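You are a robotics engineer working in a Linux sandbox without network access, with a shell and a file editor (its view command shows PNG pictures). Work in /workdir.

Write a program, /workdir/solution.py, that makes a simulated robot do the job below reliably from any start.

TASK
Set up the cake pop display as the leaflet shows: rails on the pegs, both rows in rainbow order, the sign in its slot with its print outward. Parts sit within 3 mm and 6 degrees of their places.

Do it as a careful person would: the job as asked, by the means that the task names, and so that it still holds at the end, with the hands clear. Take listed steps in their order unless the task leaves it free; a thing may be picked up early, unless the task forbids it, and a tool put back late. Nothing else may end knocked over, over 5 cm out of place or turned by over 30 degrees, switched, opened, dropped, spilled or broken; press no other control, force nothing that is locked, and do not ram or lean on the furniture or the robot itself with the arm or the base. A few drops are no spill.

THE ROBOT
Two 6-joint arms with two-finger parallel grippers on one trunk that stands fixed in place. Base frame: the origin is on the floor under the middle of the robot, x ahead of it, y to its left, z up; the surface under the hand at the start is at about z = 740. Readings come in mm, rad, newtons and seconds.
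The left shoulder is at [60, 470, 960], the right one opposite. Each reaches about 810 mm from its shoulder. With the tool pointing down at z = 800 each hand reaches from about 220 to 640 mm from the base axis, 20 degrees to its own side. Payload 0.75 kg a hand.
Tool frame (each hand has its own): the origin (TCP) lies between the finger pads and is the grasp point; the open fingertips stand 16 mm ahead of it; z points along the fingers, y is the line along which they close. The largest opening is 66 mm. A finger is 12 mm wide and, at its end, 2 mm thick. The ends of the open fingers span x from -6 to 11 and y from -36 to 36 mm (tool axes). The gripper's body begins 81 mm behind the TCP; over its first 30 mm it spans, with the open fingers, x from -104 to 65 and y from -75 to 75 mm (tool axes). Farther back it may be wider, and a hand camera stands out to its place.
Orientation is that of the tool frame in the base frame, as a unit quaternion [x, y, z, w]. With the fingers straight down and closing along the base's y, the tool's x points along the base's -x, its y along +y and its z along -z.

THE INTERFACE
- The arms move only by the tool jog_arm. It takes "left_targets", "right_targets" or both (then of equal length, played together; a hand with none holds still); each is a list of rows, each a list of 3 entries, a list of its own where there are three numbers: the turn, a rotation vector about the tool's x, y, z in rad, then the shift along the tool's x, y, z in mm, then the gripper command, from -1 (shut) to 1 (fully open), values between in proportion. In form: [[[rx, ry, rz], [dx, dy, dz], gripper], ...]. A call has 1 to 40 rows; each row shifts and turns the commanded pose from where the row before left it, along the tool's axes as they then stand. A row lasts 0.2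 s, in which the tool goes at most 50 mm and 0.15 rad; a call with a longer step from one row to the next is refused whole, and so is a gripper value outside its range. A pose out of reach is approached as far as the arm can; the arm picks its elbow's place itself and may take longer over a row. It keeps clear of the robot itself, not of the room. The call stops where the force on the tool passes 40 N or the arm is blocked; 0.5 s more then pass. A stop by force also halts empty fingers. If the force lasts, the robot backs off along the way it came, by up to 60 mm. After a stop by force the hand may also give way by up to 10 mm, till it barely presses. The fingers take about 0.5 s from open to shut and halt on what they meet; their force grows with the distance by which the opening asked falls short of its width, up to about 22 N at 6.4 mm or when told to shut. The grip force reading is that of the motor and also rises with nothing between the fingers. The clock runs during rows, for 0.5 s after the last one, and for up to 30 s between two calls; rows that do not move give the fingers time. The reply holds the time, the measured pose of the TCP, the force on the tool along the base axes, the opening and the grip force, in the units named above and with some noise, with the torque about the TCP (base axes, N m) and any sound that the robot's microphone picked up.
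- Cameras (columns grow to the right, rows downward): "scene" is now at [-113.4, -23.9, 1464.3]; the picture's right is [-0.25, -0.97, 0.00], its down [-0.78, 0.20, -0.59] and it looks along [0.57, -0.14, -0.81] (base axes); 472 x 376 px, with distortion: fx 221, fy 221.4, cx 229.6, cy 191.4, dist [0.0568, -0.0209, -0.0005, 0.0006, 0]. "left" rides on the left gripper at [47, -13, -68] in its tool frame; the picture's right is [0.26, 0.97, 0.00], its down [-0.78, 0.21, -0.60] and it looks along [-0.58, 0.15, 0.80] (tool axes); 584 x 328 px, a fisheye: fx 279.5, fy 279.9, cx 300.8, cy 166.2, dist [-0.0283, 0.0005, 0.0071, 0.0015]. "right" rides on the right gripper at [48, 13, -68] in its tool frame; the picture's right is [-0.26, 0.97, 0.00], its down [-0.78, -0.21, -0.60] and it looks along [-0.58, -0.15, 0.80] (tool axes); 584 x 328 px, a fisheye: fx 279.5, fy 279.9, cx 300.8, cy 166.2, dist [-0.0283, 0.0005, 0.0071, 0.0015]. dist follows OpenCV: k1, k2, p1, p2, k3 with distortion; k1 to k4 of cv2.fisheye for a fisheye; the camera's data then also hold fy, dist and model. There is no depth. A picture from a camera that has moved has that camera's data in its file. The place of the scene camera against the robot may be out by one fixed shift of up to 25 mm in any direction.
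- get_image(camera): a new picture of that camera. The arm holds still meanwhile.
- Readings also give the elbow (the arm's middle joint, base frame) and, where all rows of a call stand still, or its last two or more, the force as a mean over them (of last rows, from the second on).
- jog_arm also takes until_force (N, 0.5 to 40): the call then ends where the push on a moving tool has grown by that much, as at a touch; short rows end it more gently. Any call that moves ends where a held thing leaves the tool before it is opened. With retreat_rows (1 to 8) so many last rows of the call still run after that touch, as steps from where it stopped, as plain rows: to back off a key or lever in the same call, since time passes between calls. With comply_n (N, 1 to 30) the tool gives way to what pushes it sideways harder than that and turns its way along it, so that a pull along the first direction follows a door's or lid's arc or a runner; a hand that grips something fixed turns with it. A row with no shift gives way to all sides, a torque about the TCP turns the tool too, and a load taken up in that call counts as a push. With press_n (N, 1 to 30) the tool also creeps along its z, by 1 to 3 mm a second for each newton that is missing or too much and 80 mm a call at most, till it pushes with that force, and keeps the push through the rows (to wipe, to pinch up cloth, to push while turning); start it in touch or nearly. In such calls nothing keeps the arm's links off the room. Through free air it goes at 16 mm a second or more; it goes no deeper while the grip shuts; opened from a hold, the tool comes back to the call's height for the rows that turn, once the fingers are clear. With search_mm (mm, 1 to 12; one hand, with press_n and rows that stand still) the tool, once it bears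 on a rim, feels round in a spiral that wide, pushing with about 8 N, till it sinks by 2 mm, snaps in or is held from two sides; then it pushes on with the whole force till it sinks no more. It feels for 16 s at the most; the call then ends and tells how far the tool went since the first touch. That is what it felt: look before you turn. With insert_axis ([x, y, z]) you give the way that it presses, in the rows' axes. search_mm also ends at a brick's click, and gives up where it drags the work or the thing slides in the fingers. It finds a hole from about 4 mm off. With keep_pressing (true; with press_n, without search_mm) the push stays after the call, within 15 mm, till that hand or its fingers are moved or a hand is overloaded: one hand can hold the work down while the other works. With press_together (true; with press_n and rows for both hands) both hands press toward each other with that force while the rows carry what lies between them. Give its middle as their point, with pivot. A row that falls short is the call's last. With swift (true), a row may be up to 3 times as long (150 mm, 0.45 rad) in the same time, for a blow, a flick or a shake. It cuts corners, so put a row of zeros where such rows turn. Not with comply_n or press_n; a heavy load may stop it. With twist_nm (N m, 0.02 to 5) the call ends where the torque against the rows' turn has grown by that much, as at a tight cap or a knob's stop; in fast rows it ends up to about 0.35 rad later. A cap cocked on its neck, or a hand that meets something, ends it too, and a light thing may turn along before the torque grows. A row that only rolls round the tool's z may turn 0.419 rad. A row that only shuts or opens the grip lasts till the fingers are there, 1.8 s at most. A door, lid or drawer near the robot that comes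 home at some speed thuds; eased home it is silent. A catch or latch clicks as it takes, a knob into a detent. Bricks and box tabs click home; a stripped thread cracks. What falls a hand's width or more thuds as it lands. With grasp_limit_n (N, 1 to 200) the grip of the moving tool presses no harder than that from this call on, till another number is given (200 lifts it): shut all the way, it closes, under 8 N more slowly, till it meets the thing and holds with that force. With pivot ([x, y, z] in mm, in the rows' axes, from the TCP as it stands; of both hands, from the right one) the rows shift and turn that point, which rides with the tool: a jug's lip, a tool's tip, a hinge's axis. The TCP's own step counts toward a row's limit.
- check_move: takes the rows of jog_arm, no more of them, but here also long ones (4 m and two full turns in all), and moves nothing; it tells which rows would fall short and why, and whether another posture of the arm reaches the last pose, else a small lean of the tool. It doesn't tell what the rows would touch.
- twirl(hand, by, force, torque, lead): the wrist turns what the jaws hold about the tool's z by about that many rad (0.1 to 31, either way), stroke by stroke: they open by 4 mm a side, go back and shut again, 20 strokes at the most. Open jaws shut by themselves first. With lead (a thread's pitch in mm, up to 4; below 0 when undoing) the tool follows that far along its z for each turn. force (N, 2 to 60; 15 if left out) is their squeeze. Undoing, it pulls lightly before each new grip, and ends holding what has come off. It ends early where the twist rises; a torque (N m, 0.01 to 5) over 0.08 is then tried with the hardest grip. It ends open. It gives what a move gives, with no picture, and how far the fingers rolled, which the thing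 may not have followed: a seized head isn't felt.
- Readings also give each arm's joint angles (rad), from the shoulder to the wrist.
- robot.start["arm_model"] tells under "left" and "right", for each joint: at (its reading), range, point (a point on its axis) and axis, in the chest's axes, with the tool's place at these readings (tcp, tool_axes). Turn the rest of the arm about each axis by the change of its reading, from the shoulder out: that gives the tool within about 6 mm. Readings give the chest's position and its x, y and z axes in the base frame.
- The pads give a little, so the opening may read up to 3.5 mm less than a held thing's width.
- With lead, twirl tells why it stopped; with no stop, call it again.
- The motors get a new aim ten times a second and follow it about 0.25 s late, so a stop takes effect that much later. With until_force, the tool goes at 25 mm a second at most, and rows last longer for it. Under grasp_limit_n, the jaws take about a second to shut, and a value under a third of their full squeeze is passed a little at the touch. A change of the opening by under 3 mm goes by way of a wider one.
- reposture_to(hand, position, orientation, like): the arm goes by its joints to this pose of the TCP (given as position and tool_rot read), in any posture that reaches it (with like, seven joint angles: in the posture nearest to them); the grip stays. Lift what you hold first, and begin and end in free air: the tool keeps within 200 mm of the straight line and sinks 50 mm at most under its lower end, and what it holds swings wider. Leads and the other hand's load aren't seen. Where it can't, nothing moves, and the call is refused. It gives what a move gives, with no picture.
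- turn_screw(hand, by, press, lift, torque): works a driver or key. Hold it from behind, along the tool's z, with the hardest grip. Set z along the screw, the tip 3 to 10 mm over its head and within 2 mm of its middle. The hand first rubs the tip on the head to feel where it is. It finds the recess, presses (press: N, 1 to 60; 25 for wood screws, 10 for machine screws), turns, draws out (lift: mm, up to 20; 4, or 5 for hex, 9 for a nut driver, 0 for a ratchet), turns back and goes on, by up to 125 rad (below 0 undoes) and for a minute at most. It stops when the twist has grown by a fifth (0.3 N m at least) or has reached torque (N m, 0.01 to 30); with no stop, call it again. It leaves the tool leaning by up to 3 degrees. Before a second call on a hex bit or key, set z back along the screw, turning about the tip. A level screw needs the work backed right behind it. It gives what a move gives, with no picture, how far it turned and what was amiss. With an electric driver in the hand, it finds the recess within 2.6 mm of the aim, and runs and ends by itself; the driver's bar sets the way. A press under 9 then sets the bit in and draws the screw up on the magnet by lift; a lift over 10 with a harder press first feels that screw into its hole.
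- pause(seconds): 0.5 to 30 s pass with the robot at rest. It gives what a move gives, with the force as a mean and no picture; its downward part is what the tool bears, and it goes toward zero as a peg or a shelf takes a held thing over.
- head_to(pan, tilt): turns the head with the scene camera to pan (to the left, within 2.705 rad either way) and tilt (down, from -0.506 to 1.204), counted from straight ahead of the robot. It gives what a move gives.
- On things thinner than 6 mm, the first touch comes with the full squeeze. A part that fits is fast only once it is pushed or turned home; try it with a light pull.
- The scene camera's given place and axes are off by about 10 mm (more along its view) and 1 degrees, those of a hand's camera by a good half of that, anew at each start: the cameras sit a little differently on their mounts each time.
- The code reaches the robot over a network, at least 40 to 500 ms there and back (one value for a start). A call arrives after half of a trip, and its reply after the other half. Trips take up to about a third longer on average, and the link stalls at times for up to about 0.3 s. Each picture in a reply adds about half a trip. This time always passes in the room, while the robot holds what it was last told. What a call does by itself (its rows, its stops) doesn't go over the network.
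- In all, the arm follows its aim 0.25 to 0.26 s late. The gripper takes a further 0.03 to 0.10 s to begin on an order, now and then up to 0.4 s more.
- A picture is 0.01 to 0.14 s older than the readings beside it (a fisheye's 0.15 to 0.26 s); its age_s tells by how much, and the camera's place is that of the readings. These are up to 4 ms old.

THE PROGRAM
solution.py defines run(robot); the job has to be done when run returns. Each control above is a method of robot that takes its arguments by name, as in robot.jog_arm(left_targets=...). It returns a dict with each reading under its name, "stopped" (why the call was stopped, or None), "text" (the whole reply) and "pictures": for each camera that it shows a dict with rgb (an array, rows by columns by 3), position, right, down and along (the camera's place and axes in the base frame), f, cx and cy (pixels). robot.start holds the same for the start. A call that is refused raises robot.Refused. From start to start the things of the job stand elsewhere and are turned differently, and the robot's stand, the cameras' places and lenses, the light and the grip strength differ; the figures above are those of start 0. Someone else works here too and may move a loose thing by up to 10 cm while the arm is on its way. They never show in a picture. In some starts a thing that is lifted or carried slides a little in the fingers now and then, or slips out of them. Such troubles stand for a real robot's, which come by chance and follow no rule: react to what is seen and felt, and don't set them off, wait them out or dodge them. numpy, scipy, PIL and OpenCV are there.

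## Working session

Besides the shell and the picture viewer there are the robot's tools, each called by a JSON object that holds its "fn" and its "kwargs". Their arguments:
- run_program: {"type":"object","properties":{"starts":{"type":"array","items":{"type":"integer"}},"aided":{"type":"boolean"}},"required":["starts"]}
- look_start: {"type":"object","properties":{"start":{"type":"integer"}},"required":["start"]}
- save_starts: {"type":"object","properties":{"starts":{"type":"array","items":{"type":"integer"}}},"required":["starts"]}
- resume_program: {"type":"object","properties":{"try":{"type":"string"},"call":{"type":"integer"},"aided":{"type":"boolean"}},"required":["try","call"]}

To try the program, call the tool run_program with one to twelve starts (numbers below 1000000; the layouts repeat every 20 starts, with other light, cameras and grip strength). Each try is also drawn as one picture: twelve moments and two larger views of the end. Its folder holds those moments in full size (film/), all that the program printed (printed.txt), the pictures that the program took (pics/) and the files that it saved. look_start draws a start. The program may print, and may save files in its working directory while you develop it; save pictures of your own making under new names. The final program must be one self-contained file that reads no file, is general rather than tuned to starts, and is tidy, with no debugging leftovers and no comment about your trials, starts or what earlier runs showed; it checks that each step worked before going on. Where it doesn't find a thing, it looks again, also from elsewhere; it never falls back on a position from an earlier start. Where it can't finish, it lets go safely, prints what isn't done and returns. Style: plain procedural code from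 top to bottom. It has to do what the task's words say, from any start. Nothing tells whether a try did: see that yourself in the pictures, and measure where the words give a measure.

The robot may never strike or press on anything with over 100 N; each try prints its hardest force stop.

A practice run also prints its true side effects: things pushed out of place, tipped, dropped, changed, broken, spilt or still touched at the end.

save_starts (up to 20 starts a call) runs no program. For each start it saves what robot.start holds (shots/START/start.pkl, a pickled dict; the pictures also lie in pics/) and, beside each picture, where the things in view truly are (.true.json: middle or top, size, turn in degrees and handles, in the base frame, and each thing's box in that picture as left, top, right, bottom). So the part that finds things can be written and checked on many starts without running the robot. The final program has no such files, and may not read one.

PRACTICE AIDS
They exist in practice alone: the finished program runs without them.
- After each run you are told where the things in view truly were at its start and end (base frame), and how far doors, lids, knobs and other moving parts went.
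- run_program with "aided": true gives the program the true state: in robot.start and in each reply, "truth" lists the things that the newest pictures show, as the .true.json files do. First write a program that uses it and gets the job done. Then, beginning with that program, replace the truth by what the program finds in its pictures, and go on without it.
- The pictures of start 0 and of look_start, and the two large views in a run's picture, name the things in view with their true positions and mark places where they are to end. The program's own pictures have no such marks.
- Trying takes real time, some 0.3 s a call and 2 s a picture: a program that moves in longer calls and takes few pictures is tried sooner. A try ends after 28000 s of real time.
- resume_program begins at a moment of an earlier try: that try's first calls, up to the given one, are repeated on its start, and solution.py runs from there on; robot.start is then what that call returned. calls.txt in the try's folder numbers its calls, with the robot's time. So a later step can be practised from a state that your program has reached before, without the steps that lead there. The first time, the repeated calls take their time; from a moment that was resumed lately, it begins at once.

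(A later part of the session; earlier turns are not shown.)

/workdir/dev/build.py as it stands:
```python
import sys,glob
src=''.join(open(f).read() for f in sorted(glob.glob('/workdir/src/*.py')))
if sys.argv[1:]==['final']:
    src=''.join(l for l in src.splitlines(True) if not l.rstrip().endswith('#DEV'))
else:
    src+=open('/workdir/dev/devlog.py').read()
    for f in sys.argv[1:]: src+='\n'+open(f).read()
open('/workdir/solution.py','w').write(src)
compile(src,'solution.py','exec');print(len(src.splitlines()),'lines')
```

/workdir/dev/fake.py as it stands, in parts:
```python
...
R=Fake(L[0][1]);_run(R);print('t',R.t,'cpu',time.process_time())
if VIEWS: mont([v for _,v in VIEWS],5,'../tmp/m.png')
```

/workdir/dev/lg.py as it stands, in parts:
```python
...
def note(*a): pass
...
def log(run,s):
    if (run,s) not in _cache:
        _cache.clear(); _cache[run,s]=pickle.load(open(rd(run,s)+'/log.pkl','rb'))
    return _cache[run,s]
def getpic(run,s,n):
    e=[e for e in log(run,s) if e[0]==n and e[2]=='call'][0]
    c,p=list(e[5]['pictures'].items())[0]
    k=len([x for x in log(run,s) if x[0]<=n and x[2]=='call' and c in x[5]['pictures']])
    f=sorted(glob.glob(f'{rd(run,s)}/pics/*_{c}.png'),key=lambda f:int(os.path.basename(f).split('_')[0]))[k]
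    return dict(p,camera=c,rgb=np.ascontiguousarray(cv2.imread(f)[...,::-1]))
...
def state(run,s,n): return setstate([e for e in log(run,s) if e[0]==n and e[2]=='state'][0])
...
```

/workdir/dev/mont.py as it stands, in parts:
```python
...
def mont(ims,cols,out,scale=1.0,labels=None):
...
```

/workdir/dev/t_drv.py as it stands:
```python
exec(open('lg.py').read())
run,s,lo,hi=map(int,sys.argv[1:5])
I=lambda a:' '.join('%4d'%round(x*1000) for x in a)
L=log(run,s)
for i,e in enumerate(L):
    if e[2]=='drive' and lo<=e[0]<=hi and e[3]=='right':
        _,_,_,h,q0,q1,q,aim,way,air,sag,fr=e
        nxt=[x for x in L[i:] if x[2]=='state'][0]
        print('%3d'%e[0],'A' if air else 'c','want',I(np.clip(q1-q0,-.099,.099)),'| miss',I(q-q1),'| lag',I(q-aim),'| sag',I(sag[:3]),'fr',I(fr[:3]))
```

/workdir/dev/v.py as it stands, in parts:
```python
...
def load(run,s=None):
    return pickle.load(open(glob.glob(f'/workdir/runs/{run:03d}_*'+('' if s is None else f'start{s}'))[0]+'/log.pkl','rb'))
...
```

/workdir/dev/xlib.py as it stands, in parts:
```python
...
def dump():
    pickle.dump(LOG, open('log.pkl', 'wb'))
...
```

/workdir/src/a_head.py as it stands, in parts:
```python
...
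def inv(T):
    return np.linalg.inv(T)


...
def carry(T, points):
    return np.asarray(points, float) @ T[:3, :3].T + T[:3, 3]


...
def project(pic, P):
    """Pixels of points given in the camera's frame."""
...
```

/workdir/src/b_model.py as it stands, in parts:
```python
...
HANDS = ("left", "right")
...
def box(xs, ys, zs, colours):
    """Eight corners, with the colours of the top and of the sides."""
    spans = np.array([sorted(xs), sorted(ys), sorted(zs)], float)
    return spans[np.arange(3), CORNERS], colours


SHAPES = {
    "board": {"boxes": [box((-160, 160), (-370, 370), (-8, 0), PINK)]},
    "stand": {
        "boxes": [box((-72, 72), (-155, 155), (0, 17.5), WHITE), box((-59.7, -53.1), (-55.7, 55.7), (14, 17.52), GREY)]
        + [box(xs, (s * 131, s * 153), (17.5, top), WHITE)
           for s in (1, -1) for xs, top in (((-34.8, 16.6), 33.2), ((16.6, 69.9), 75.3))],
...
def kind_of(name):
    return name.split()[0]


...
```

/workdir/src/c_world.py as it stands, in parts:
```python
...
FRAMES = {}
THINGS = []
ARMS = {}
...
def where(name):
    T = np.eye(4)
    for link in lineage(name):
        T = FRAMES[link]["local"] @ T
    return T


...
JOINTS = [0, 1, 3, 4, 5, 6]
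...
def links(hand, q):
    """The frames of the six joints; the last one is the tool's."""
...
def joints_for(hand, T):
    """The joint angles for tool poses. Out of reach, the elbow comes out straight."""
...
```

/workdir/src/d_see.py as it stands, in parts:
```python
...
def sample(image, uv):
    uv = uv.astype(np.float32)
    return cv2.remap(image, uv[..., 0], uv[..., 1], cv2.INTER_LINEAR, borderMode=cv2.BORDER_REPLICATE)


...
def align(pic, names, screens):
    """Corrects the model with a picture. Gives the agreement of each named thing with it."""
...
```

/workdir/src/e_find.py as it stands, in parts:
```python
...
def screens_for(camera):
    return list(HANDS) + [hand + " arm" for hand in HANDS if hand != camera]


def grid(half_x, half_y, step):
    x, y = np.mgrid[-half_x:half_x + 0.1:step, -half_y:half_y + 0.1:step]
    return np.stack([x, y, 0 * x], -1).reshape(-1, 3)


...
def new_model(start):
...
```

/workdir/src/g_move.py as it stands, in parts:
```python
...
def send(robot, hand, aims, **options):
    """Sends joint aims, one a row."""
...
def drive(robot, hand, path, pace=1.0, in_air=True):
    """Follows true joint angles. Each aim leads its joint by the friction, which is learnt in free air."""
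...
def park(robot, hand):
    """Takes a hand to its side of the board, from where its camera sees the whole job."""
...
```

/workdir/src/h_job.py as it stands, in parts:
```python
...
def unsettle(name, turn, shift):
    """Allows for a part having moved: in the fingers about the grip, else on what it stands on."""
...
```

View /workdir/tmp/m.png

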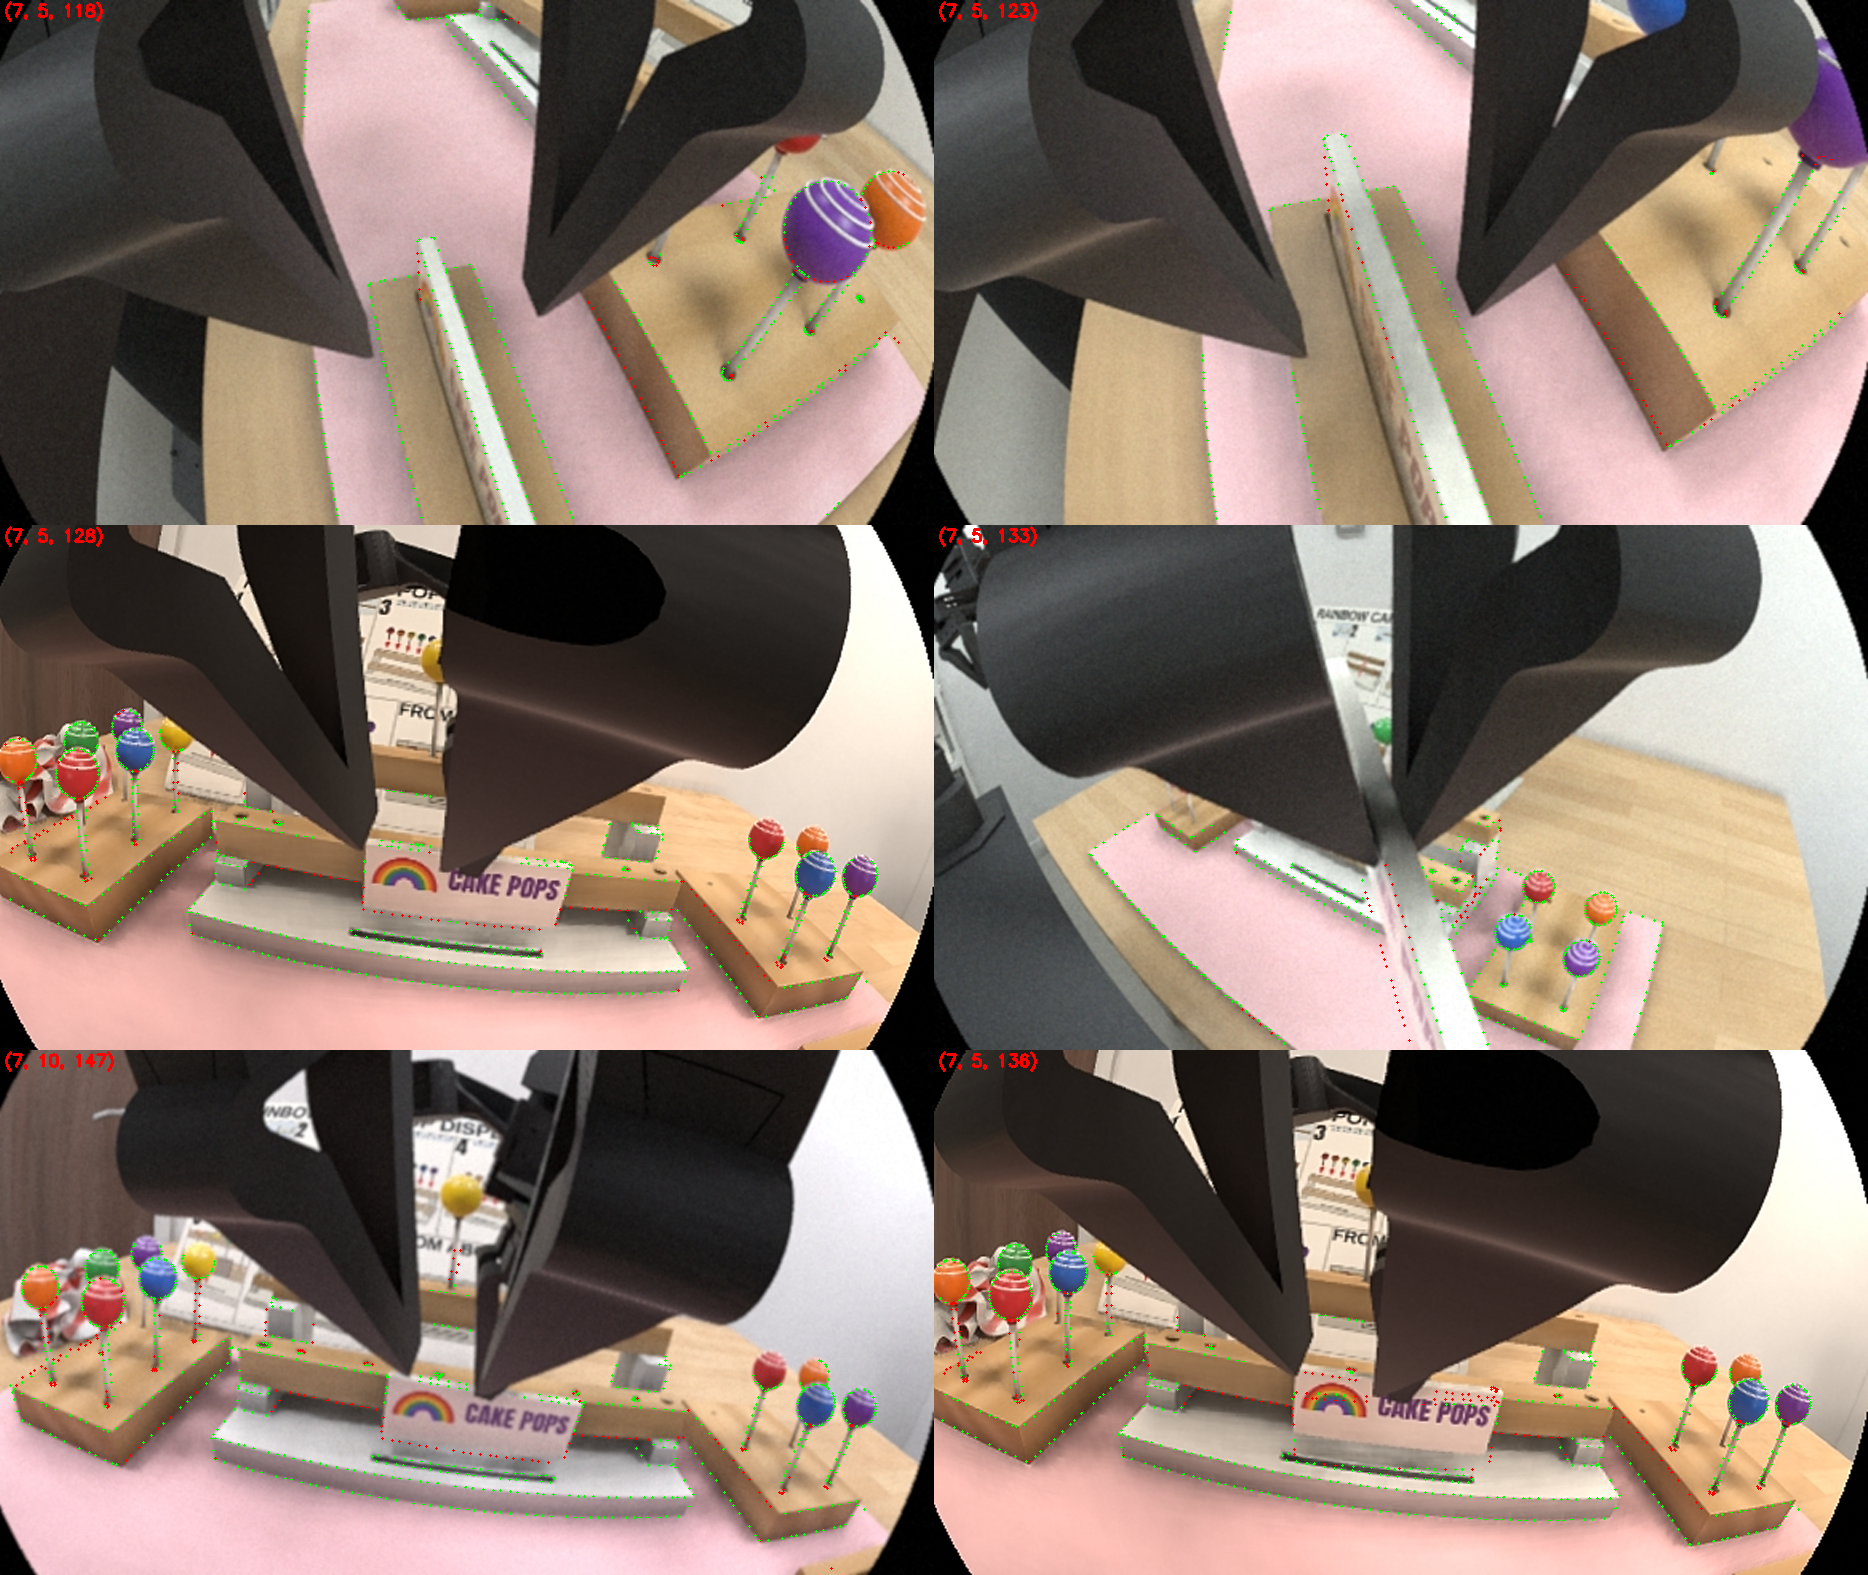

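```bash
cd /workdir/dev; cat > t_fit.py <<'E'
exec(open('lg.py').read())
import re
rows=[]
for d in sorted(glob.glob('/workdir/runs/0*')):
    run,s=map(int,re.findall(r'(\d+)_.*start(\d+)',os.path.basename(d))[0])
    if run<6 or run==8 or not os.path.exists(d+'/log.pkl'): continue
    held={'left':0,'right':0};cur=None;gap={}
    for e in log(run,s):
        if e[2]=='bring': cur=kind_of(e[3])
        if e[2]=='call' and 'left_finger_gap' in e[5]:
            for h in HANDS: held[h]=cur if e[5][h+'_gripper_force']>4 else 0
            n=e[4].get('left_targets') or e[4].get('right_targets')
        if e[2]=='drive':
            _,_,_,h,q0,q1,q,aim,way,air,*_=e
            rows.append(dict(run=run,s=s,n=e[0],h=h,q0=q0,q1=q1,q=q,aim=aim,way=way,air=air,held=held[h],rows=n))
pickle.dump(rows,open('../tmp/drv.pkl','wb'));print(len(rows))
E
python t_fit.py; cat > t_fit2.py <<'E'
import pickle,numpy as np,matplotlib;matplotlib.use('Agg');import matplotlib.pyplot as P
R=pickle.load(open('../tmp/drv.pkl','rb'))
f,ax=P.subplots(3,3,figsize=(18,14))
for r in R:
    if not r['air']: continue
    q=r['q'];reach=[0,0.3*np.sin(q[1])+0.3*np.sin(q[1]+q[2]),np.sin(q[1]+q[2])]
    for j in range(3):
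        if r['way'][j] and abs(q[j]-r['q0'][j])>0.003:
            k=[1,2,3,5,7,10].index(r['s'])
            ax[j,{0:0,'pop':1,'sign':1,'rail':2,None:0}[r['held']]].plot(reach[j] if j else k+np.random.rand()*.5,1000*(q-r['aim'])[j],'^' if r['way'][j]>0 else 'v',c='C%d'%k,mfc='none' if r['h']=='left' else None,ms=9 if abs(q[j]-r['q0'][j])<0.03 else 4)
for a in ax.ravel(): a.grid()
P.tight_layout();P.savefig('../tmp/m.png',dpi=90)
E
python t_fit2.py
```

```text
371Traceback (most recent call last):
  File "/workdir/dev/t_fit2.py", line 1, in <module>
    import pickle,numpy as np,matplotlib;matplotlib.use('Agg');import matplotlib.pyplot as P
    ^^^^^^^^^^^^^^^^^^^^^^^^^^^^^^^^^^^^
ModuleNotFoundError: No module named 'matplotlib'
```

View /workdir/tmp/m.png

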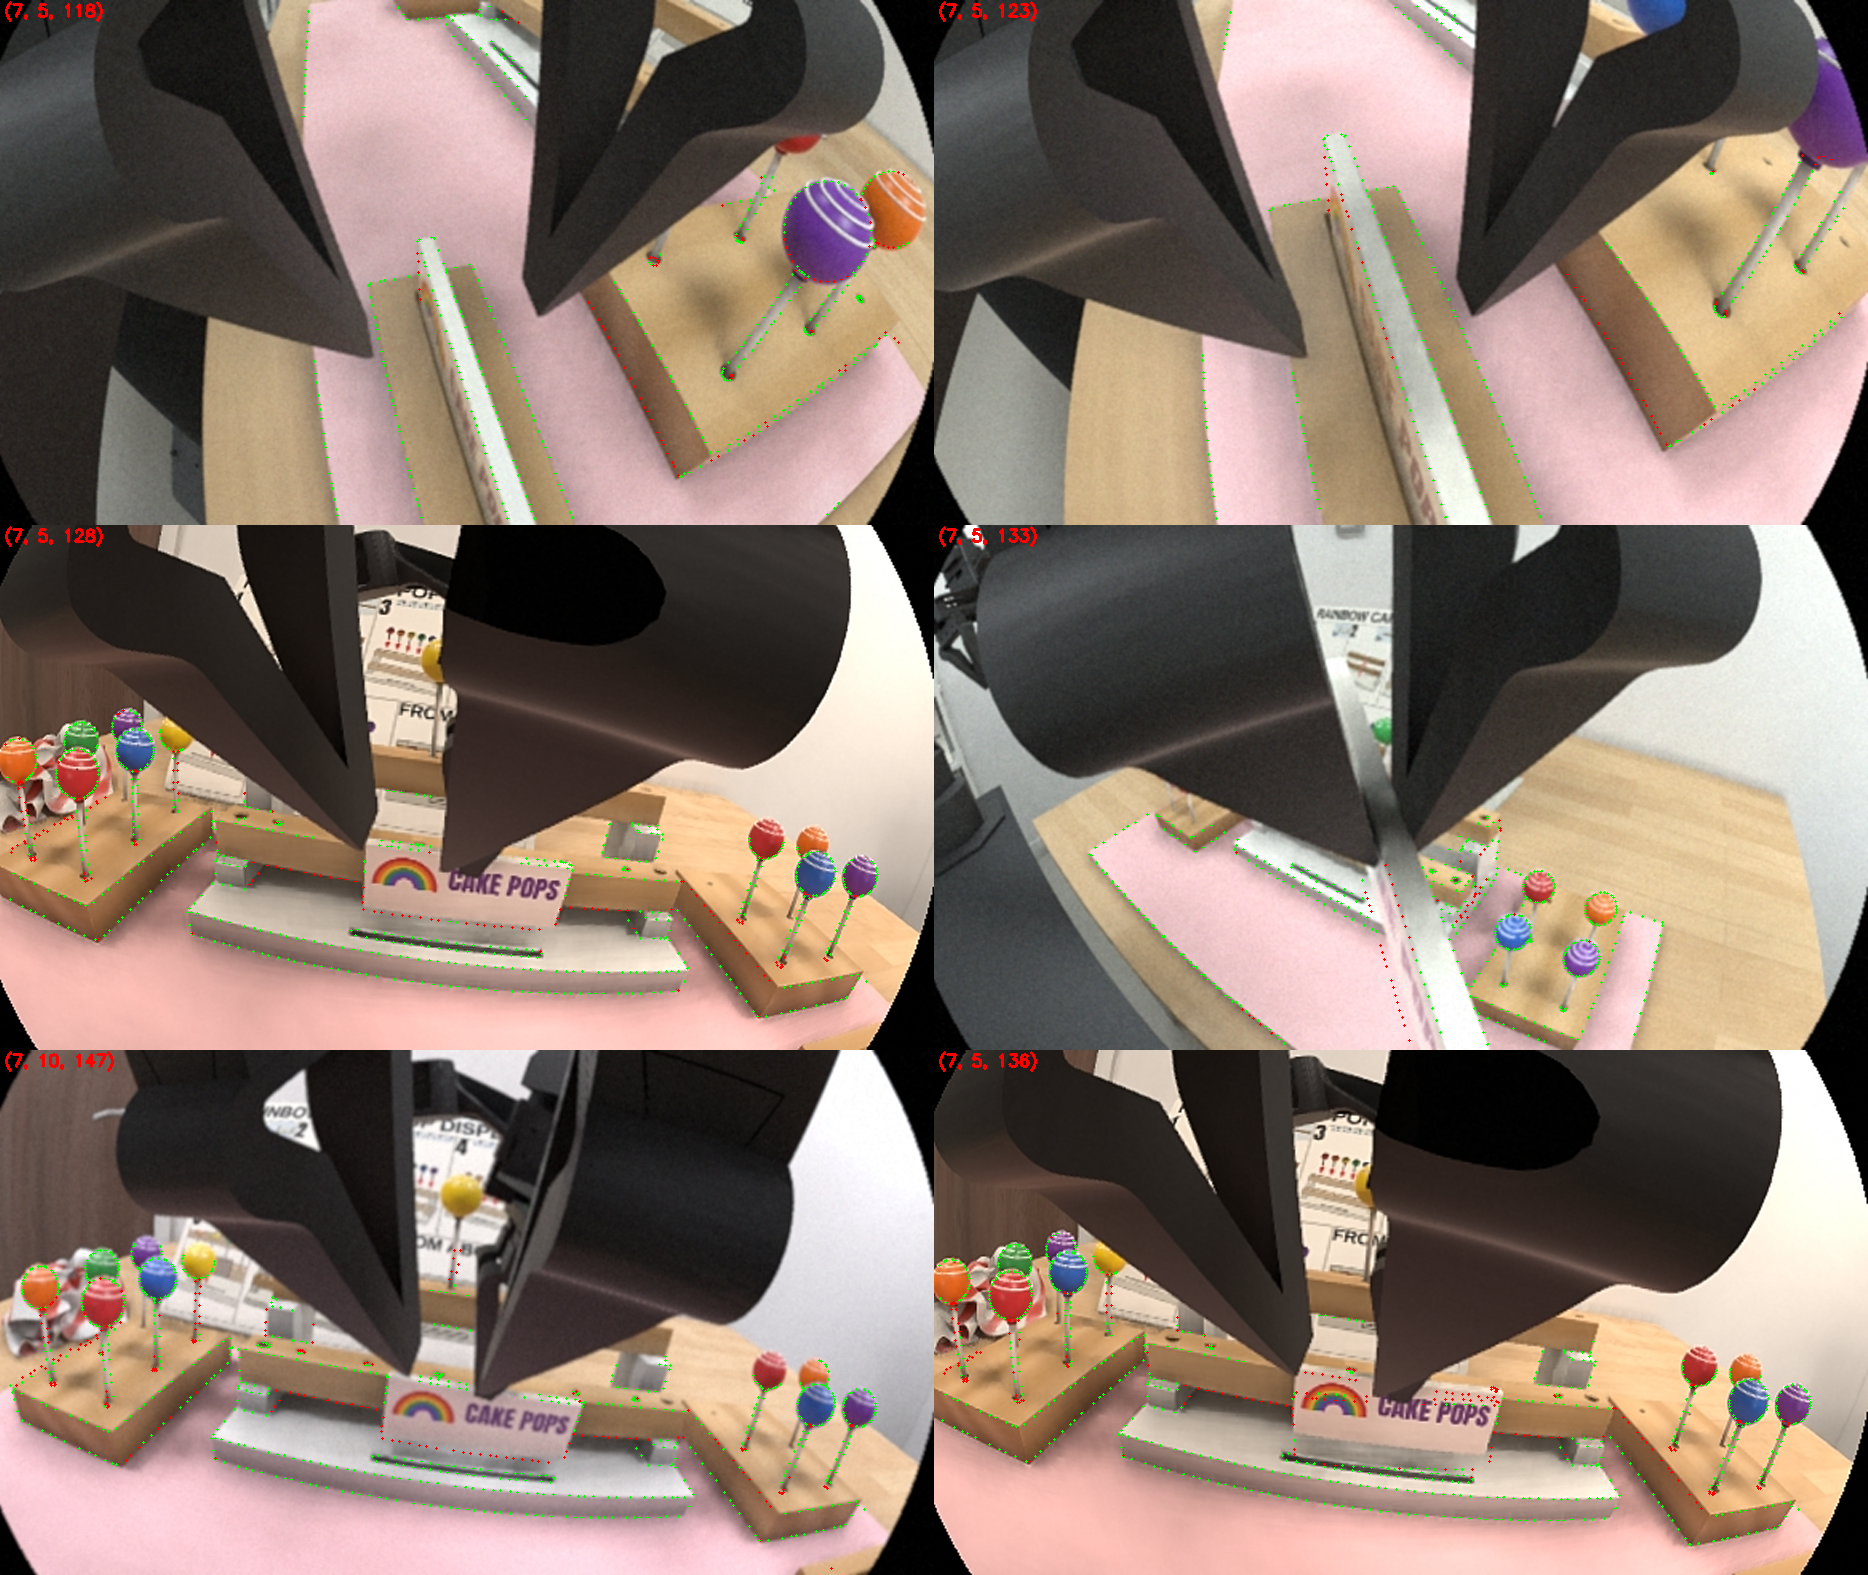

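```bash
cd /workdir/dev; cat > t_fit2.py <<'E'
import pickle,numpy as np
np.set_printoptions(precision=1,suppress=True,linewidth=200)
R=pickle.load(open('../tmp/drv.pkl','rb'))
keys=sorted({(r['s'],r['h']) for r in R if r['h']=='right'})
for j in range(6):
  for w in (1,-1):
    X=[];y=[];K=[]
    for r in R:
        q=r['q']
        if r['air'] and r['way'][j]==w and w*(q[j]-r['q0'][j])>0.003 and r['h']=='right':
            a,b,c=np.sin(q[1]),np.sin(q[1]+q[2]),np.sin(q[1]+q[2]+q[4])
            X.append([1,a-.7,b-1,c-.5,r['held']=='rail',r['held'] in('pop','sign'),min(abs(q[j]-r['q0'][j]),.1)*10]);y.append(1000*(q-r['aim'])[j]);K.append(r['s'])
    X=np.array(X,float);y=np.array(y);K=np.array(K)
    b=np.linalg.solve(X.T@X+.05*np.eye(7),X.T@y);res=y-X@b
    m=np.array([res[K==k].mean() for k,_ in keys]);res2=res-np.array([res[K==k].mean() for k in K])
    print(j,'%2d'%w,len(y),b,'sd %.1f %.1f'%(res.std(),res2.std()),m)
E
python t_fit2.py; python t_drv.py 7 3 14 82
```

```text
0  1 85 [-0.3 -3.1  4.7  4.1 -0.4 -1.1 -0.7] sd 2.7 2.6 [-1.   0.2  0.2  0.7  1.7 -1.1]
0 -1 65 [ 1.8 -0.3  0.4 -2.9  0.5 -1.  -0.7] sd 1.9 1.7 [ 0.5  0.3 -1.2  1.  -1.1  0. ]
1  1 111 [ 1.3 -0.3 17.   3.3  3.4  0.4 -2.3] sd 3.8 3.6 [-1.2  0.4 -0.8 -1.7  1.5  1.7]
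1 -1 67 [32.1 25.5 20.4  9.7  3.3 -0.5 -2.1] sd 3.2 2.8 [-1.7  0.2 -1.3 -1.8  3.1  1.9]
2  1 98 [-11.4 -11.6  -9.5  -1.3   0.7  -1.6  -2.8] sd 5.0 4.4 [ 1.6  1.6  1.4  1.4 -3.6 -3.8]
2 -1 106 [ -7.4   0.2 -26.7  -4.1   1.7   3.9   4.2] sd 6.1 5.9 [ 0.1 -3.   1.1  1.7  0.4 -0.8]
3  1 67 [-18.  -42.3  15.5 -27.5   7.3   9.2   0.7] sd 5.4 5.1 [ 1.8 -1.  -2.6  1.7 -1.6  1.4]
3 -1 58 [ -3.5   1.2 -13.7 -16.4  -5.9   0.3   1.6] sd 4.0 3.5 [ 1.6 -1.9 -3.4  2.  -1.1  1. ]
4  1 60 [ 4.9  7.1  2.7 10.6  1.7 -3.7 -0.9] sd 4.0 3.5 [-1.3  1.7 -3.5  0.3  3.4  0.5]
4 -1 83 [ 9.4  9.2  8.   7.1 -4.1 -1.7  1.7] sd 4.1 4.0 [-1.1  0.3  0.6 -0.8 -1.   0.8]
5  1 50 [-0.8  2.2 -5.2 11.9  5.1  0.2  1.4] sd 4.0 3.7 [-3.1  0.6  0.9  1.2  2.1 -1.9]
5 -1 83 [13.4  3.8  5.  14.4 -3.9 -5.3  0.4] sd 5.6 5.5 [ 0.7 -0.3 -0.8  0.9  2.4 -1.2]
 14 A want  -99   99  -99  -10   99  -99 | miss   -2    2    5   -4   -5  -10 | lag    1   -3    9   -5   -6   -2 | sag   -1    2    1 fr    4    8    3
 18 A want    2   25  -15   16   -3    2 | miss    5    4   -6    0   -1    5 | lag   -1    0    1  -15    5    3 | sag   -2    3    3 fr    3    7    4
 21 A want   -4   -6    7    0    0    0 | miss   -1    8  -11    2    4    0 | lag    1   19  -13  -13    9    3 | sag    0    5    1 fr    2    7    3
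 24 A want    0   -4    6    0    0    0 | miss    0    2   -4    0    0    0 | lag    1   18  -13  -13    9    3 | sag   -1    8   -4 fr    2    8    5
 27 c want    0   26  -12    0    0    0 | miss    0  -10   -2    3    2   -2 | lag    1   -9   -2  -10   11    1 | sag   -1    9   -5 fr    2    9    6
 30 c want    0  -13    7    0    0    0 | miss    0   11    2    0   -4   -2 | lag    1   29   -9  -10    7   -1 | sag   -1    9   -5 fr    2    9    6
 33 A want    0  -15   10    0    0    0 | miss    0   12   -1    0   -5    2 | lag    1   30  -12  -10    2    1 | sag   -1    9   -5 fr    2    9    6
 36 A want   -5    1  -24   12   30  -10 | miss    2   -1    3   -3    1    3 | lag    4    2    3  -18   -3    9 | sag   -1   14   -6 fr    2   11    6
 39 A want   -2    1   -4    0    0    0 | miss    2    0   -5    1    7    0 | lag    4    2   -3  -17    4    9 | sag    0   13   -4 fr    3   11    6
 42 A want   -2    3   -1    0    0    0 | miss    0   -1   -3    0    2    0 | lag    4    1   -4  -17    6    9 | sag    1   13   -7 fr    3   11    5
 45 c want    0   31  -16    0    0    0 | miss   -2  -12   -1    4    4    0 | lag    2  -10   -4  -13   10    9 | sag    1   13   -8 fr    3   11    5
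 48 c want    0  -17    9    0    0    0 | miss    0   21  -18    2    8    2 | lag    2   45  -31  -11   18   11 | sag    1   13   -8 fr    3   11    5
 51 A want    0  -15   13    0    0    0 | miss    0   15  -13    0    0    0 | lag    2   39  -26  -11   18   11 | sag    1   13   -8 fr    3   11    5
 54 A want    0  -14   13    0    0    0 | miss    0    7   -2    0    0    0 | lag    2   40  -22  -11   18   11 | sag    1   19  -13 fr    3   14    7
 57 A want   -3  -13   15   10  -11  -10 | miss    0    1    4   -2    4    1 | lag    4   38  -17  -18   10    8 | sag    1   22  -14 fr    3   16    8
 60 A want    0    2   -9    0    0    0 | miss   -2   -2   -2    9    0   -7 | lag    1    4   -7   -9   10    1 | sag    1   22  -12 fr    3   16    7
 63 A want   -1    2    4    0    0    0 | miss    1   -2   10    0   -8    2 | lag    5    3   -9   -9    2    3 | sag    1   21  -13 fr    3   16    7
 66 A want   -1   -3   -2    0    0    0 | miss   -1   -1   -3    0    8    2 | lag    3   36   -8   -9   10    5 | sag    1   20   -9 fr    3   17    5
 69 c want    1   34  -22    0    0    0 | miss   -1  -13    5    0   -1    7 | lag   -3   -9   -2   -9    9   12 | sag    1   20  -10 fr    3   16    4
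 72 c want    0  -15    8    0    0    0 | miss    0    3   -3    0    1   -9 | lag   -3   40  -18   -9   10    3 | sag    1   20  -10 fr    3   16    4
 75 A want    0   -3    7    0    0    0 | miss    0   -1    0    0   -1    0 | lag   -3   36  -14   -9    9    3 | sag    1   20  -10 fr    3   16    4
 78 c want    0   27  -14    0    0    0 | miss    2   -4   12    0   -6    3 | lag   -1   -1    5   -9    3    6 | sag    1   20  -10 fr    3   16    4
 81 c want    0    5   14    1  -27  -14 | miss    0    2  -12    4   13    7 | lag   -1    5  -26  -13   21   14 | sag    1   20  -10 fr    3   16    4
```

```bash
cd /workdir/dev; python -c "
exec(open('lg.py').read())
X=[e for e in log(8,10) if e[2]=='x']
import itertools as it
for tag,g in it.groupby(X,key=lambda e:e[3]):
    g=list(g);L=np.array([e[5]-e[4] for e in g])*1000
    print(tag)
    for j in (0,1,2,4): print('   ',j,' '.join('%4d'%round(x) for x in L[:,j]))
"
```

```text
waist
    0   -2   -1   -1   -2   -1   -4   -2   -2   -1   -1
    1   -1   -1   -1   -1   -1   -1   -1   -1   -1   -1
    2    1    1    1    1    8   10    5    5    5    5
    4   10   10   10   -2   -5   -4    3    3    3    5
roll
    0   -1   -1   -1   -1   -1   -1   -1   -1   -1   -1
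    1    1    1    1    1    1    1    1    1    1    2
    2    3    3    3    1    0    0    0   -2   -4   -4
    4    5    5    5    9    9    9    9    9   12   12
sh
    0   -1   -1   -1    1   -1   -1    1    1    1    1    1    1
    1    0   -4   -8  -10   -5   -6   -6   -9   -7   -8   -5   -9
    2   -6    0    5    5    5    5    3    3    3    3    1    7
    4   12    0   -4   -4    2    7    9    2    0    0    9   -4
sh4+3
    0    1    1    1    3    3    3    3    3    3    3    3    3
    1    2    8   13   19   23   25   23   25   28   23   22   26
    2    1    8    8    5    3    3    3    3    3    3    3    3
    4   10   -2    0    7   12   12   10   10   16   14    9    9
alt
    0    3    3    3    3    3    3    3    3    3    3
    1   -8   18  -13   19  -15   21  -13   18  -10   14
    2    8   10   17   17   15   10   17   12   10   14
    4   10    7    0   -2    0   12    5    9   10    7
swift
    0    3    3    3    3    3    3    3    3    3    3
    1    6    0   -6  -12  -18  -15  -12  -16  -17  -13
    2   15   14   15   14   12   14   12   12   14   14
    4    9    5    5   10    5    5    7    2    0    2
until
    0    3    3    3    3    3    3    3    3
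    1  -13  -17  -14  -15  -13  -12  -14  -17
    2   14   14   14   14   14   12   12   12
    4    9    9    9    9    9    9    9    7
tiny
    0    3    3    3    3    3    3    3    3
    1   -7   -1    5    9   15   21   22   21
    2   10    8   14   12    5    5    5    5
    4   10   10    2   12   14   14   10   10
elbow
    0    3    3    3    3    1    1    1    1    1    1
    1   19   17   17   17   16   16   16   16   16   14
    2    8    4    3   -1    4    2   -2    2    7    5
    4    3    9    9    9    3   12   12    7    3   10
elbow-
    0    1    1    1    1    1    1    1    1    1    1
    1   14   14   14   12   12   12   12   10   10   10
    2    5    9   13   17   20   24   19   18   20   14
    4   14    9    9    9    7    7    7   10    5   10
small
    0    1    0    0    0   -1   -1   -2   -2   -2   -1
    1   10   10    9    9    9    9    9    9    9    9
    2   14   12   12   12   10   10   10   10    8    8
    4   10   10   12   12   12   12   12   12   12   12
```

```bash
cd /workdir/dev; cat > r3.py <<'E'
def dev_run(robot):
    new_model(robot.start)
    for h in HANDS: park(robot, h)
    h = "right"; arm = ARMS[h]
    drive(robot, h, np.array([0.87, 0.70, 0.80, -0.38, 0.98, -0.78]))
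    def step(tag, d, n=1, still=0, **kw):
        a = arm["aim"]; b = a + np.array(d) * 1e-3
        send(robot, h, np.array(list(np.linspace(a, b, n + 1)[1:]) + [b] * still), **kw)
        if tag: note("x", tag, arm["aim"], arm["q"])
    for tag, kw in (("plain", {}), ("until", dict(until_force=40)), ("tinyrows", dict(n=9)), ("until+still", dict(until_force=40, n=2, still=1)), ("twist", dict(twist_nm=5))):
        for s in (1, -1):
            step(None, [0, s * 40, -s * 25, 0, 0, 0], **dict(kw, n=4))
            for i in range(10): step(tag + str(s), [0, s * 5, -s * 3, 0, 0, 0], **kw)
E
python build.py r3.py
```

```text
1276 lines
```

{"fn": "run_program", "kwargs": {"starts": [3,10], "aided": true}}

```text
start 3: the program ran to its end; ended at 141 s after 113 calls; force stops 0; side effects: none; picture: runs/009_start3/film.png
truly, at the start (base frame, mm): stepped display stand middle [493.0, -53.0, 794.0], turned -87.0 degrees; wooden rail middle [367.0, -59.0, 760.0], turned -87.0 degrees; wooden rail middle [299.0, -62.0, 760.0], turned -87.0 degrees; red cake pop middle [398.0, 177.0, 805.0], turned -87.0 degrees; orange cake pop middle [395.0, 236.0, 805.0], turned -87.0 degrees; yellow cake pop middle [518.0, 182.0, 805.0], turned -87.0 degrees; green cake pop middle [455.0, 239.0, 805.0], turned -87.0 degrees; blue cake pop middle [458.0, 179.0, 805.0], turned -87.0 degrees; purple cake pop middle [515.0, 242.0, 805.0], turned -87.0 degrees; red cake pop middle [479.0, -284.0, 805.0], turned -87.0 degrees; orange cake pop middle [482.0, -344.0, 805.0], turned -87.0 degrees; yellow cake pop middle [539.0, -281.0, 805.0], turned -87.0 degrees; green cake pop middle [542.0, -341.0, 805.0], turned -87.0 degrees; blue cake pop middle [419.0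, -287.0, 805.0], turned -87.0 degrees; purple cake pop middle [422.0, -347.0, 805.0], turned -87.0 degrees; name sign middle [328.0, -333.0, 774.0], turned -87.0 degrees
truly, at the end (base frame, mm): stepped display stand middle [493.0, -53.0, 794.0], turned -87.0 degrees; wooden rail middle [367.0, -59.0, 760.0], turned -87.0 degrees; wooden rail middle [299.0, -62.0, 760.0], turned -87.0 degrees; red cake pop middle [398.0, 177.0, 805.0], turned -87.0 degrees; orange cake pop middle [395.0, 236.0, 805.0], turned -87.0 degrees; yellow cake pop middle [518.0, 182.0, 805.0], turned -87.0 degrees; green cake pop middle [455.0, 239.0, 805.0], turned -87.0 degrees; blue cake pop middle [458.0, 179.0, 805.0], turned -87.0 degrees; purple cake pop middle [515.0, 242.0, 805.0], turned -87.0 degrees; red cake pop middle [479.0, -284.0, 805.0], turned -87.0 degrees; orange cake pop middle [482.0, -344.0, 805.0], turned -87.0 degrees; yellow cake pop middle [539.0, -281.0, 805.0], turned -87.0 degrees; green cake pop middle [542.0, -341.0, 805.0], turned -87.0 degrees; blue cake pop middle [419.0, -287.0, 805.0], turned -87.0 degrees; purple cake pop middle [422.0, -347.0, 805.0], turned -87.0 degrees; name sign middle [328.0, -333.0, 774.0], turned -87.0 degrees
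t 140.7 calls 113 cpu 1

start 10: the program ran to its end; ended at 154 s after 113 calls; force stops 0; side effects: none; picture: runs/009_start10/film.png
truly, at the start (base frame, mm): stepped display stand middle [489.0, -30.0, 794.0], turned -90.0 degrees; wooden rail middle [363.0, -30.0, 761.0], turned -90.0 degrees; wooden rail middle [295.0, -30.0, 761.0], turned -90.0 degrees; red cake pop middle [408.0, 201.0, 806.0], turned -90.0 degrees; orange cake pop middle [408.0, 263.0, 806.0], turned -90.0 degrees; yellow cake pop middle [528.0, 202.0, 806.0], turned -90.0 degrees; green cake pop middle [468.0, 260.0, 806.0], turned -90.0 degrees; blue cake pop middle [468.0, 200.0, 806.0], turned -90.0 degrees; purple cake pop middle [528.0, 260.0, 806.0], turned -90.0 degrees; red cake pop middle [468.0, -261.0, 805.0], turned -90.0 degrees; orange cake pop middle [468.0, -321.0, 805.0], turned -90.0 degrees; yellow cake pop middle [528.0, -261.0, 805.0], turned -90.0 degrees; green cake pop middle [528.0, -321.0, 805.0], turned -90.0 degrees; blue cake pop middle [408.0, -261.0, 805.0], turned -90.0 degrees; purple cake pop middle [408.0, -321.0, 805.0], turned -90.0 degrees; name sign middle [311.0, -302.0, 774.0], turned -90.0 degrees
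truly, at the end (base frame, mm): stepped display stand middle [489.0, -30.0, 794.0], turned -90.0 degrees; wooden rail middle [363.0, -30.0, 761.0], turned -90.0 degrees; wooden rail middle [295.0, -30.0, 761.0], turned -90.0 degrees; red cake pop middle [408.0, 201.0, 806.0], turned -90.0 degrees; orange cake pop middle [408.0, 263.0, 806.0], turned -90.0 degrees; yellow cake pop middle [528.0, 202.0, 806.0], turned -90.0 degrees; green cake pop middle [468.0, 260.0, 806.0], turned -90.0 degrees; blue cake pop middle [468.0, 200.0, 806.0], turned -90.0 degrees; purple cake pop middle [528.0, 260.0, 806.0], turned -90.0 degrees; red cake pop middle [468.0, -260.0, 805.0], turned -90.0 degrees; orange cake pop middle [468.0, -320.0, 805.0], turned -90.0 degrees; yellow cake pop middle [528.0, -261.0, 805.0], turned -90.0 degrees; green cake pop middle [528.0, -320.0, 805.0], turned -90.0 degrees; blue cake pop middle [408.0, -260.0, 805.0], turned -90.0 degrees; purple cake pop middle [408.0, -320.0, 805.0], turned -90.0 degrees; name sign middle [311.0, -302.0, 774.0], turned -90.0 degrees
t 153.4 calls 113 cpu 1
```

```bash
cd /workdir/dev; python -c "
exec(open('lg.py').read())
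import itertools as it
for s in (3,10):
  X=[e for e in log(9,s) if e[2]=='x']
  for tag,g in it.groupby(X,key=lambda e:e[3]):
    g=list(g);L=np.array([e[5]-e[4] for e in g])*1000
    print('%-14s'%tag,' | '.join(''.join('%4d'%round(x) for x in L[:,j]) for j in (1,2,4)),'%.1f'%((g[-1][1]-g[0][1])/9))
"
```

```text
plain1           -8  -5  -6  -8  -4  -6  -9  -3  -3  -3 |   11   9   8  11   7   9  12   6   4   5 |    0   0   0  -2  -2   0  -6   5   7   7 0.8
plain-1          32  30  33  34  31  30  30  28  30  26 |  -13 -12 -15 -18 -14 -15 -17 -11 -10  -6 |   12  12  14  15   8   8   8   8   8   8 0.8
until1           -8  -6 -10 -13  -9  -7  -9  -7 -10 -10 |    9   7  10  13  13  12  13  11  12  14 |    0   0   0  -7   0   0   0   1   1   0 0.8
until-1          30  24  24  26  31  25  27  28  26  28 |  -11  -3  -3  -4  -7  -5  -3  -6  -5  -6 |    8   3   1   1   7   5   5   7   5   5 0.8
tinyrows1       -10 -12 -10 -15 -13 -11 -14 -16 -19 -17 |   11  14  14  17  16  16  19  22  26  26 |    0  -4  -2  -6   0   1   0  -4  -9   1 2.4
tinyrows-1       18  16  17  19  22  22  22  23  23  26 |    5  14  13  10   5   2   6   3   0  -3 |    7   0   0   3  10   8   8   7   5  10 2.4
until+still1     -8 -10 -10  -6  -9  -9  -4  -3  -5 -10 |   11  11  14   6   9  12   5   2   5   7 |    0   0   0   1   1  -2   7   8   8   3 1.2
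until+still-1    28  21  26  27  31  32  29  30  33  28 |   -9   2  -1  -4  -7 -10 -11 -14 -16 -10 |   10   1   1   5  10  10   8   8  12   8 1.2
twist1           -7  -6  -6  -3  -4  -6  -5 -10  -7  -8 |    9   7   7   3   4   7   5   8   7   7 |    0   3   3   5   5   3   3   1   1   1 0.8
twist-1          19  24  26  31  31  25  25  28  26  28 |    7   5   2  -4  -7  -7  -3  -6  -7 -10 |   -2  -4   0   7  10   3   1   5   5   8 0.8
plain1           -6  -7  -9 -12  -5  -8 -11 -11  -4  -7 |    7  10  11  14  10  10  13  16   6   6 |    3   3  -2  -8  -1  -1  -4  -4   3   5 0.9
plain-1          26  24  27  30  32  28  31  36  33  29 |   -8  -1  -4  -7 -10 -13 -14 -17 -20 -12 |   10   1   3   5  10  10  10  15  15  15 0.9
until1           -7  -2  -5  -7  -8  -8  -6 -11 -13  -9 |    9  -1   2   4   7   8   7  10  13  15 |    3   6   6   6   3   6   6   1  -4  -1 0.9
until-1          27  24  25  27  30  31  30  28  29  20 |   -8  -6  -5  -8 -11 -14 -14 -13 -13   2 |    6   5   5   5   8   8   8   8  10  -1 0.9
tinyrows1        -6  -7 -10  -9 -10 -15 -15 -11  -9 -14 |    9   8  11  11  10  13  16  16  13  18 |    1   3  -1   5   5   1  -2   5   5  -1 2.5
tinyrows-1       15  17  20  16  18  21  24  28  20  24 |    9   8   5  14  10   5   2  -6   1  -4 |    5   5   6  -2   3   5  12  17   6   8 2.5
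until+still1     -2  -4  -5 -10  -7  -6 -10  -2  -6  -4 |    2   1   4   7   5   6   9   3   5   4 |    6   6   6  -1   6   6   3   5   5   5 1.3
until+still-1    36  31  34  30  30  26  30  35  36  32 |  -20 -16 -19 -19 -22  -7 -10 -13 -16 -19 |   12  12  12  12  15  10   8  12  17  19 1.3
twist1           -4   0  -4  -9  -8 -10 -11 -11  -7  -9 |    3  -8  -6  -3   1   4   7  10  10   9 |    3  10   8   6   1   5   5   3   1   1 0.9
twist-1          31  31  30  32  26  28  30  35  26  27 |  -13 -16 -18 -19 -11 -11 -14 -17 -13 -14 |    8   8  10  13   8   8   8  12  10  10 0.9
```

```bash
cd /workdir/dev; python -c "
exec(open('lg.py').read())
last=None
for e in log(7,3):
    if e[2]=='call' and 'truth' in e[5]:
        t=e[5]['truth']; t=t['things'] if isinstance(t,dict) else t
        c=[x['centre'] for x in t if 'stand' in x['name']]
        if c and c!=last: print(e[0],e[3],c); last=c
state(7,3,16);D=[]
for e in log(7,3):
    if e[2]=='call' and 'right_position' in e[5] and e[3]=='jog_arm':
        r=e[5];a=ARMS['right'];q=a['zero']+a['signs']*np.array(r['right_joint angles'])[JOINTS];D.append(r['right_position']-links('right',q)[5][:3,3])
print(np.mean(D,0),np.std(D,0))
SHAPES['sign']={'boxes':[box((-3,3),(-55,55),(0,42),((228,226,222),(215,178,175)))]}
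ims=[]
for run,s,n in ((7,5,128),(7,10,147),(7,5,136)):
    if n==136: state(7,5,128);loc=FRAMES['sign']['local']
    c,w=state(run,s,n);p=getpic(run,s,n)
    if n==136: FRAMES['sign']['local']=loc; unsettle('sign',.04,1.5)
    print(align(p,THINGS,screens_for(c))['sign'])
    z,y=np.mgrid[46:-4:-.125,60:-60:-.125];P=np.stack([0*y-3,y,z],-1)
    im=sample(p['rgb'],project(p,carry(inv(where(c+' lens'))@where('sign'),P))).copy()
    print(im[330,400],im[330,800],im[120:230,450:880].mean((0,1)))
    im[(np.arange(0,50,10)*8+48),::4]=0;im[::4,::80]=0
    ims.append(im)
mont(ims,1,'../tmp/m.png',.8)
"
```

```text
1 jog_arm [[493.0, -53.0, 794.0]]
123 jog_arm [[482.0, -62.0, 794.0]]
[-0.13 -0.22 -0.12] [0.34 0.32 0.37]
0.5004586586230889
[204 170 153] [213 178 161] [165.39 125.22 133.3 ]
0.5001638187894193
[173 158 156] [174 157 156] [155.16 123.92 140.92]
0.5009015932266007
[206 171 154] [223 185 168] [169.24 128.32 136.86]
```

View /workdir/tmp/m.png

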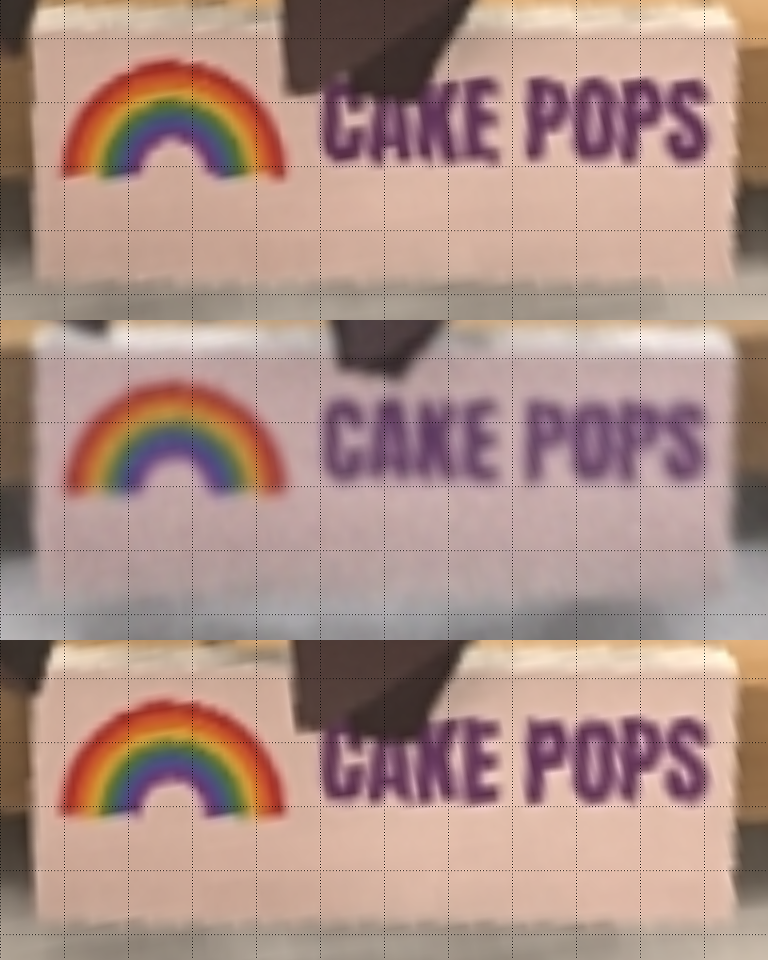

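```bash
cd /workdir/dev; cat > t_fit3.py <<'E'
exec(open('lg.py').read())
from scipy.optimize import least_squares
state(7,3,16)
R=pickle.load(open('../tmp/drv.pkl','rb'))
def sim(p,out=False):
    S,F=p[:6]*1e-3,p[6:12]*1e-3;ga,gs,keep,gf,e1,e2=p[12:]
    key=None;res=[];st={}
    for r in R:
        k=(r['run'],r['s'],r['h']);h=r['h']
        E,sag,fr=st.get(k,(np.eye(4),S,F))
        aim=joints_for(h,E@links(h,r['aim'])[5]) if 'E' not in r else 0
        T=links(h,r['q'])[5];load=np.linalg.norm(T[:2,3]-ARMS[h]['shoulder'][:2])/600-1
        way=r['way'];lead=way*fr-sag;lead[1]+=(way[1]*e1-e2)*fr[1]*load
        ok=(way*(r['q']-r['q0'])>0.003)&(abs(r['q1']-r['q0'])>.008)&r['air']
        miss=(r['q']-(aim-lead))*ok
        res.append(np.where(ok&(load>-.35),miss,np.nan))
        E=links(h,aim+ga*miss)[5]@inv(links(h,r['aim'])[5])
        st[k]=(E,S+(sag-S)*keep+gs*miss,fr-gf*way*miss)
    res=np.array(res)*1000
    return np.sqrt(np.nanmean(res**2,0)) if out else np.nan_to_num(res*(2,1.5,1,.5,.7,.4)).ravel()
p=np.array([0,13,0,0,3,0, 2.5,18,8,4,4,4, .15,.3,.9,.05,1,1])
print(sim(p,1));q=p.copy();q[12:15]=0,.4,1;print(sim(q,1))
r=least_squares(sim,p,max_nfev=8,diff_step=None);print(r.x,sim(r.x,1))
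E
python t_fit3.py
```

```text
[2.44 4.53 6.12 6.55 5.11 5.7 ]
[2.68 5.07 6.75 7.23 5.45 6.19]
[-1.51 14.49  0.71 -1.99  0.61  3.84  2.96 16.26  5.79  5.18  3.27  3.95  0.18  0.07  0.18  0.02  0.4   1.8 ] [1.96 3.66 5.63 6.41 4.92 5.08]
```

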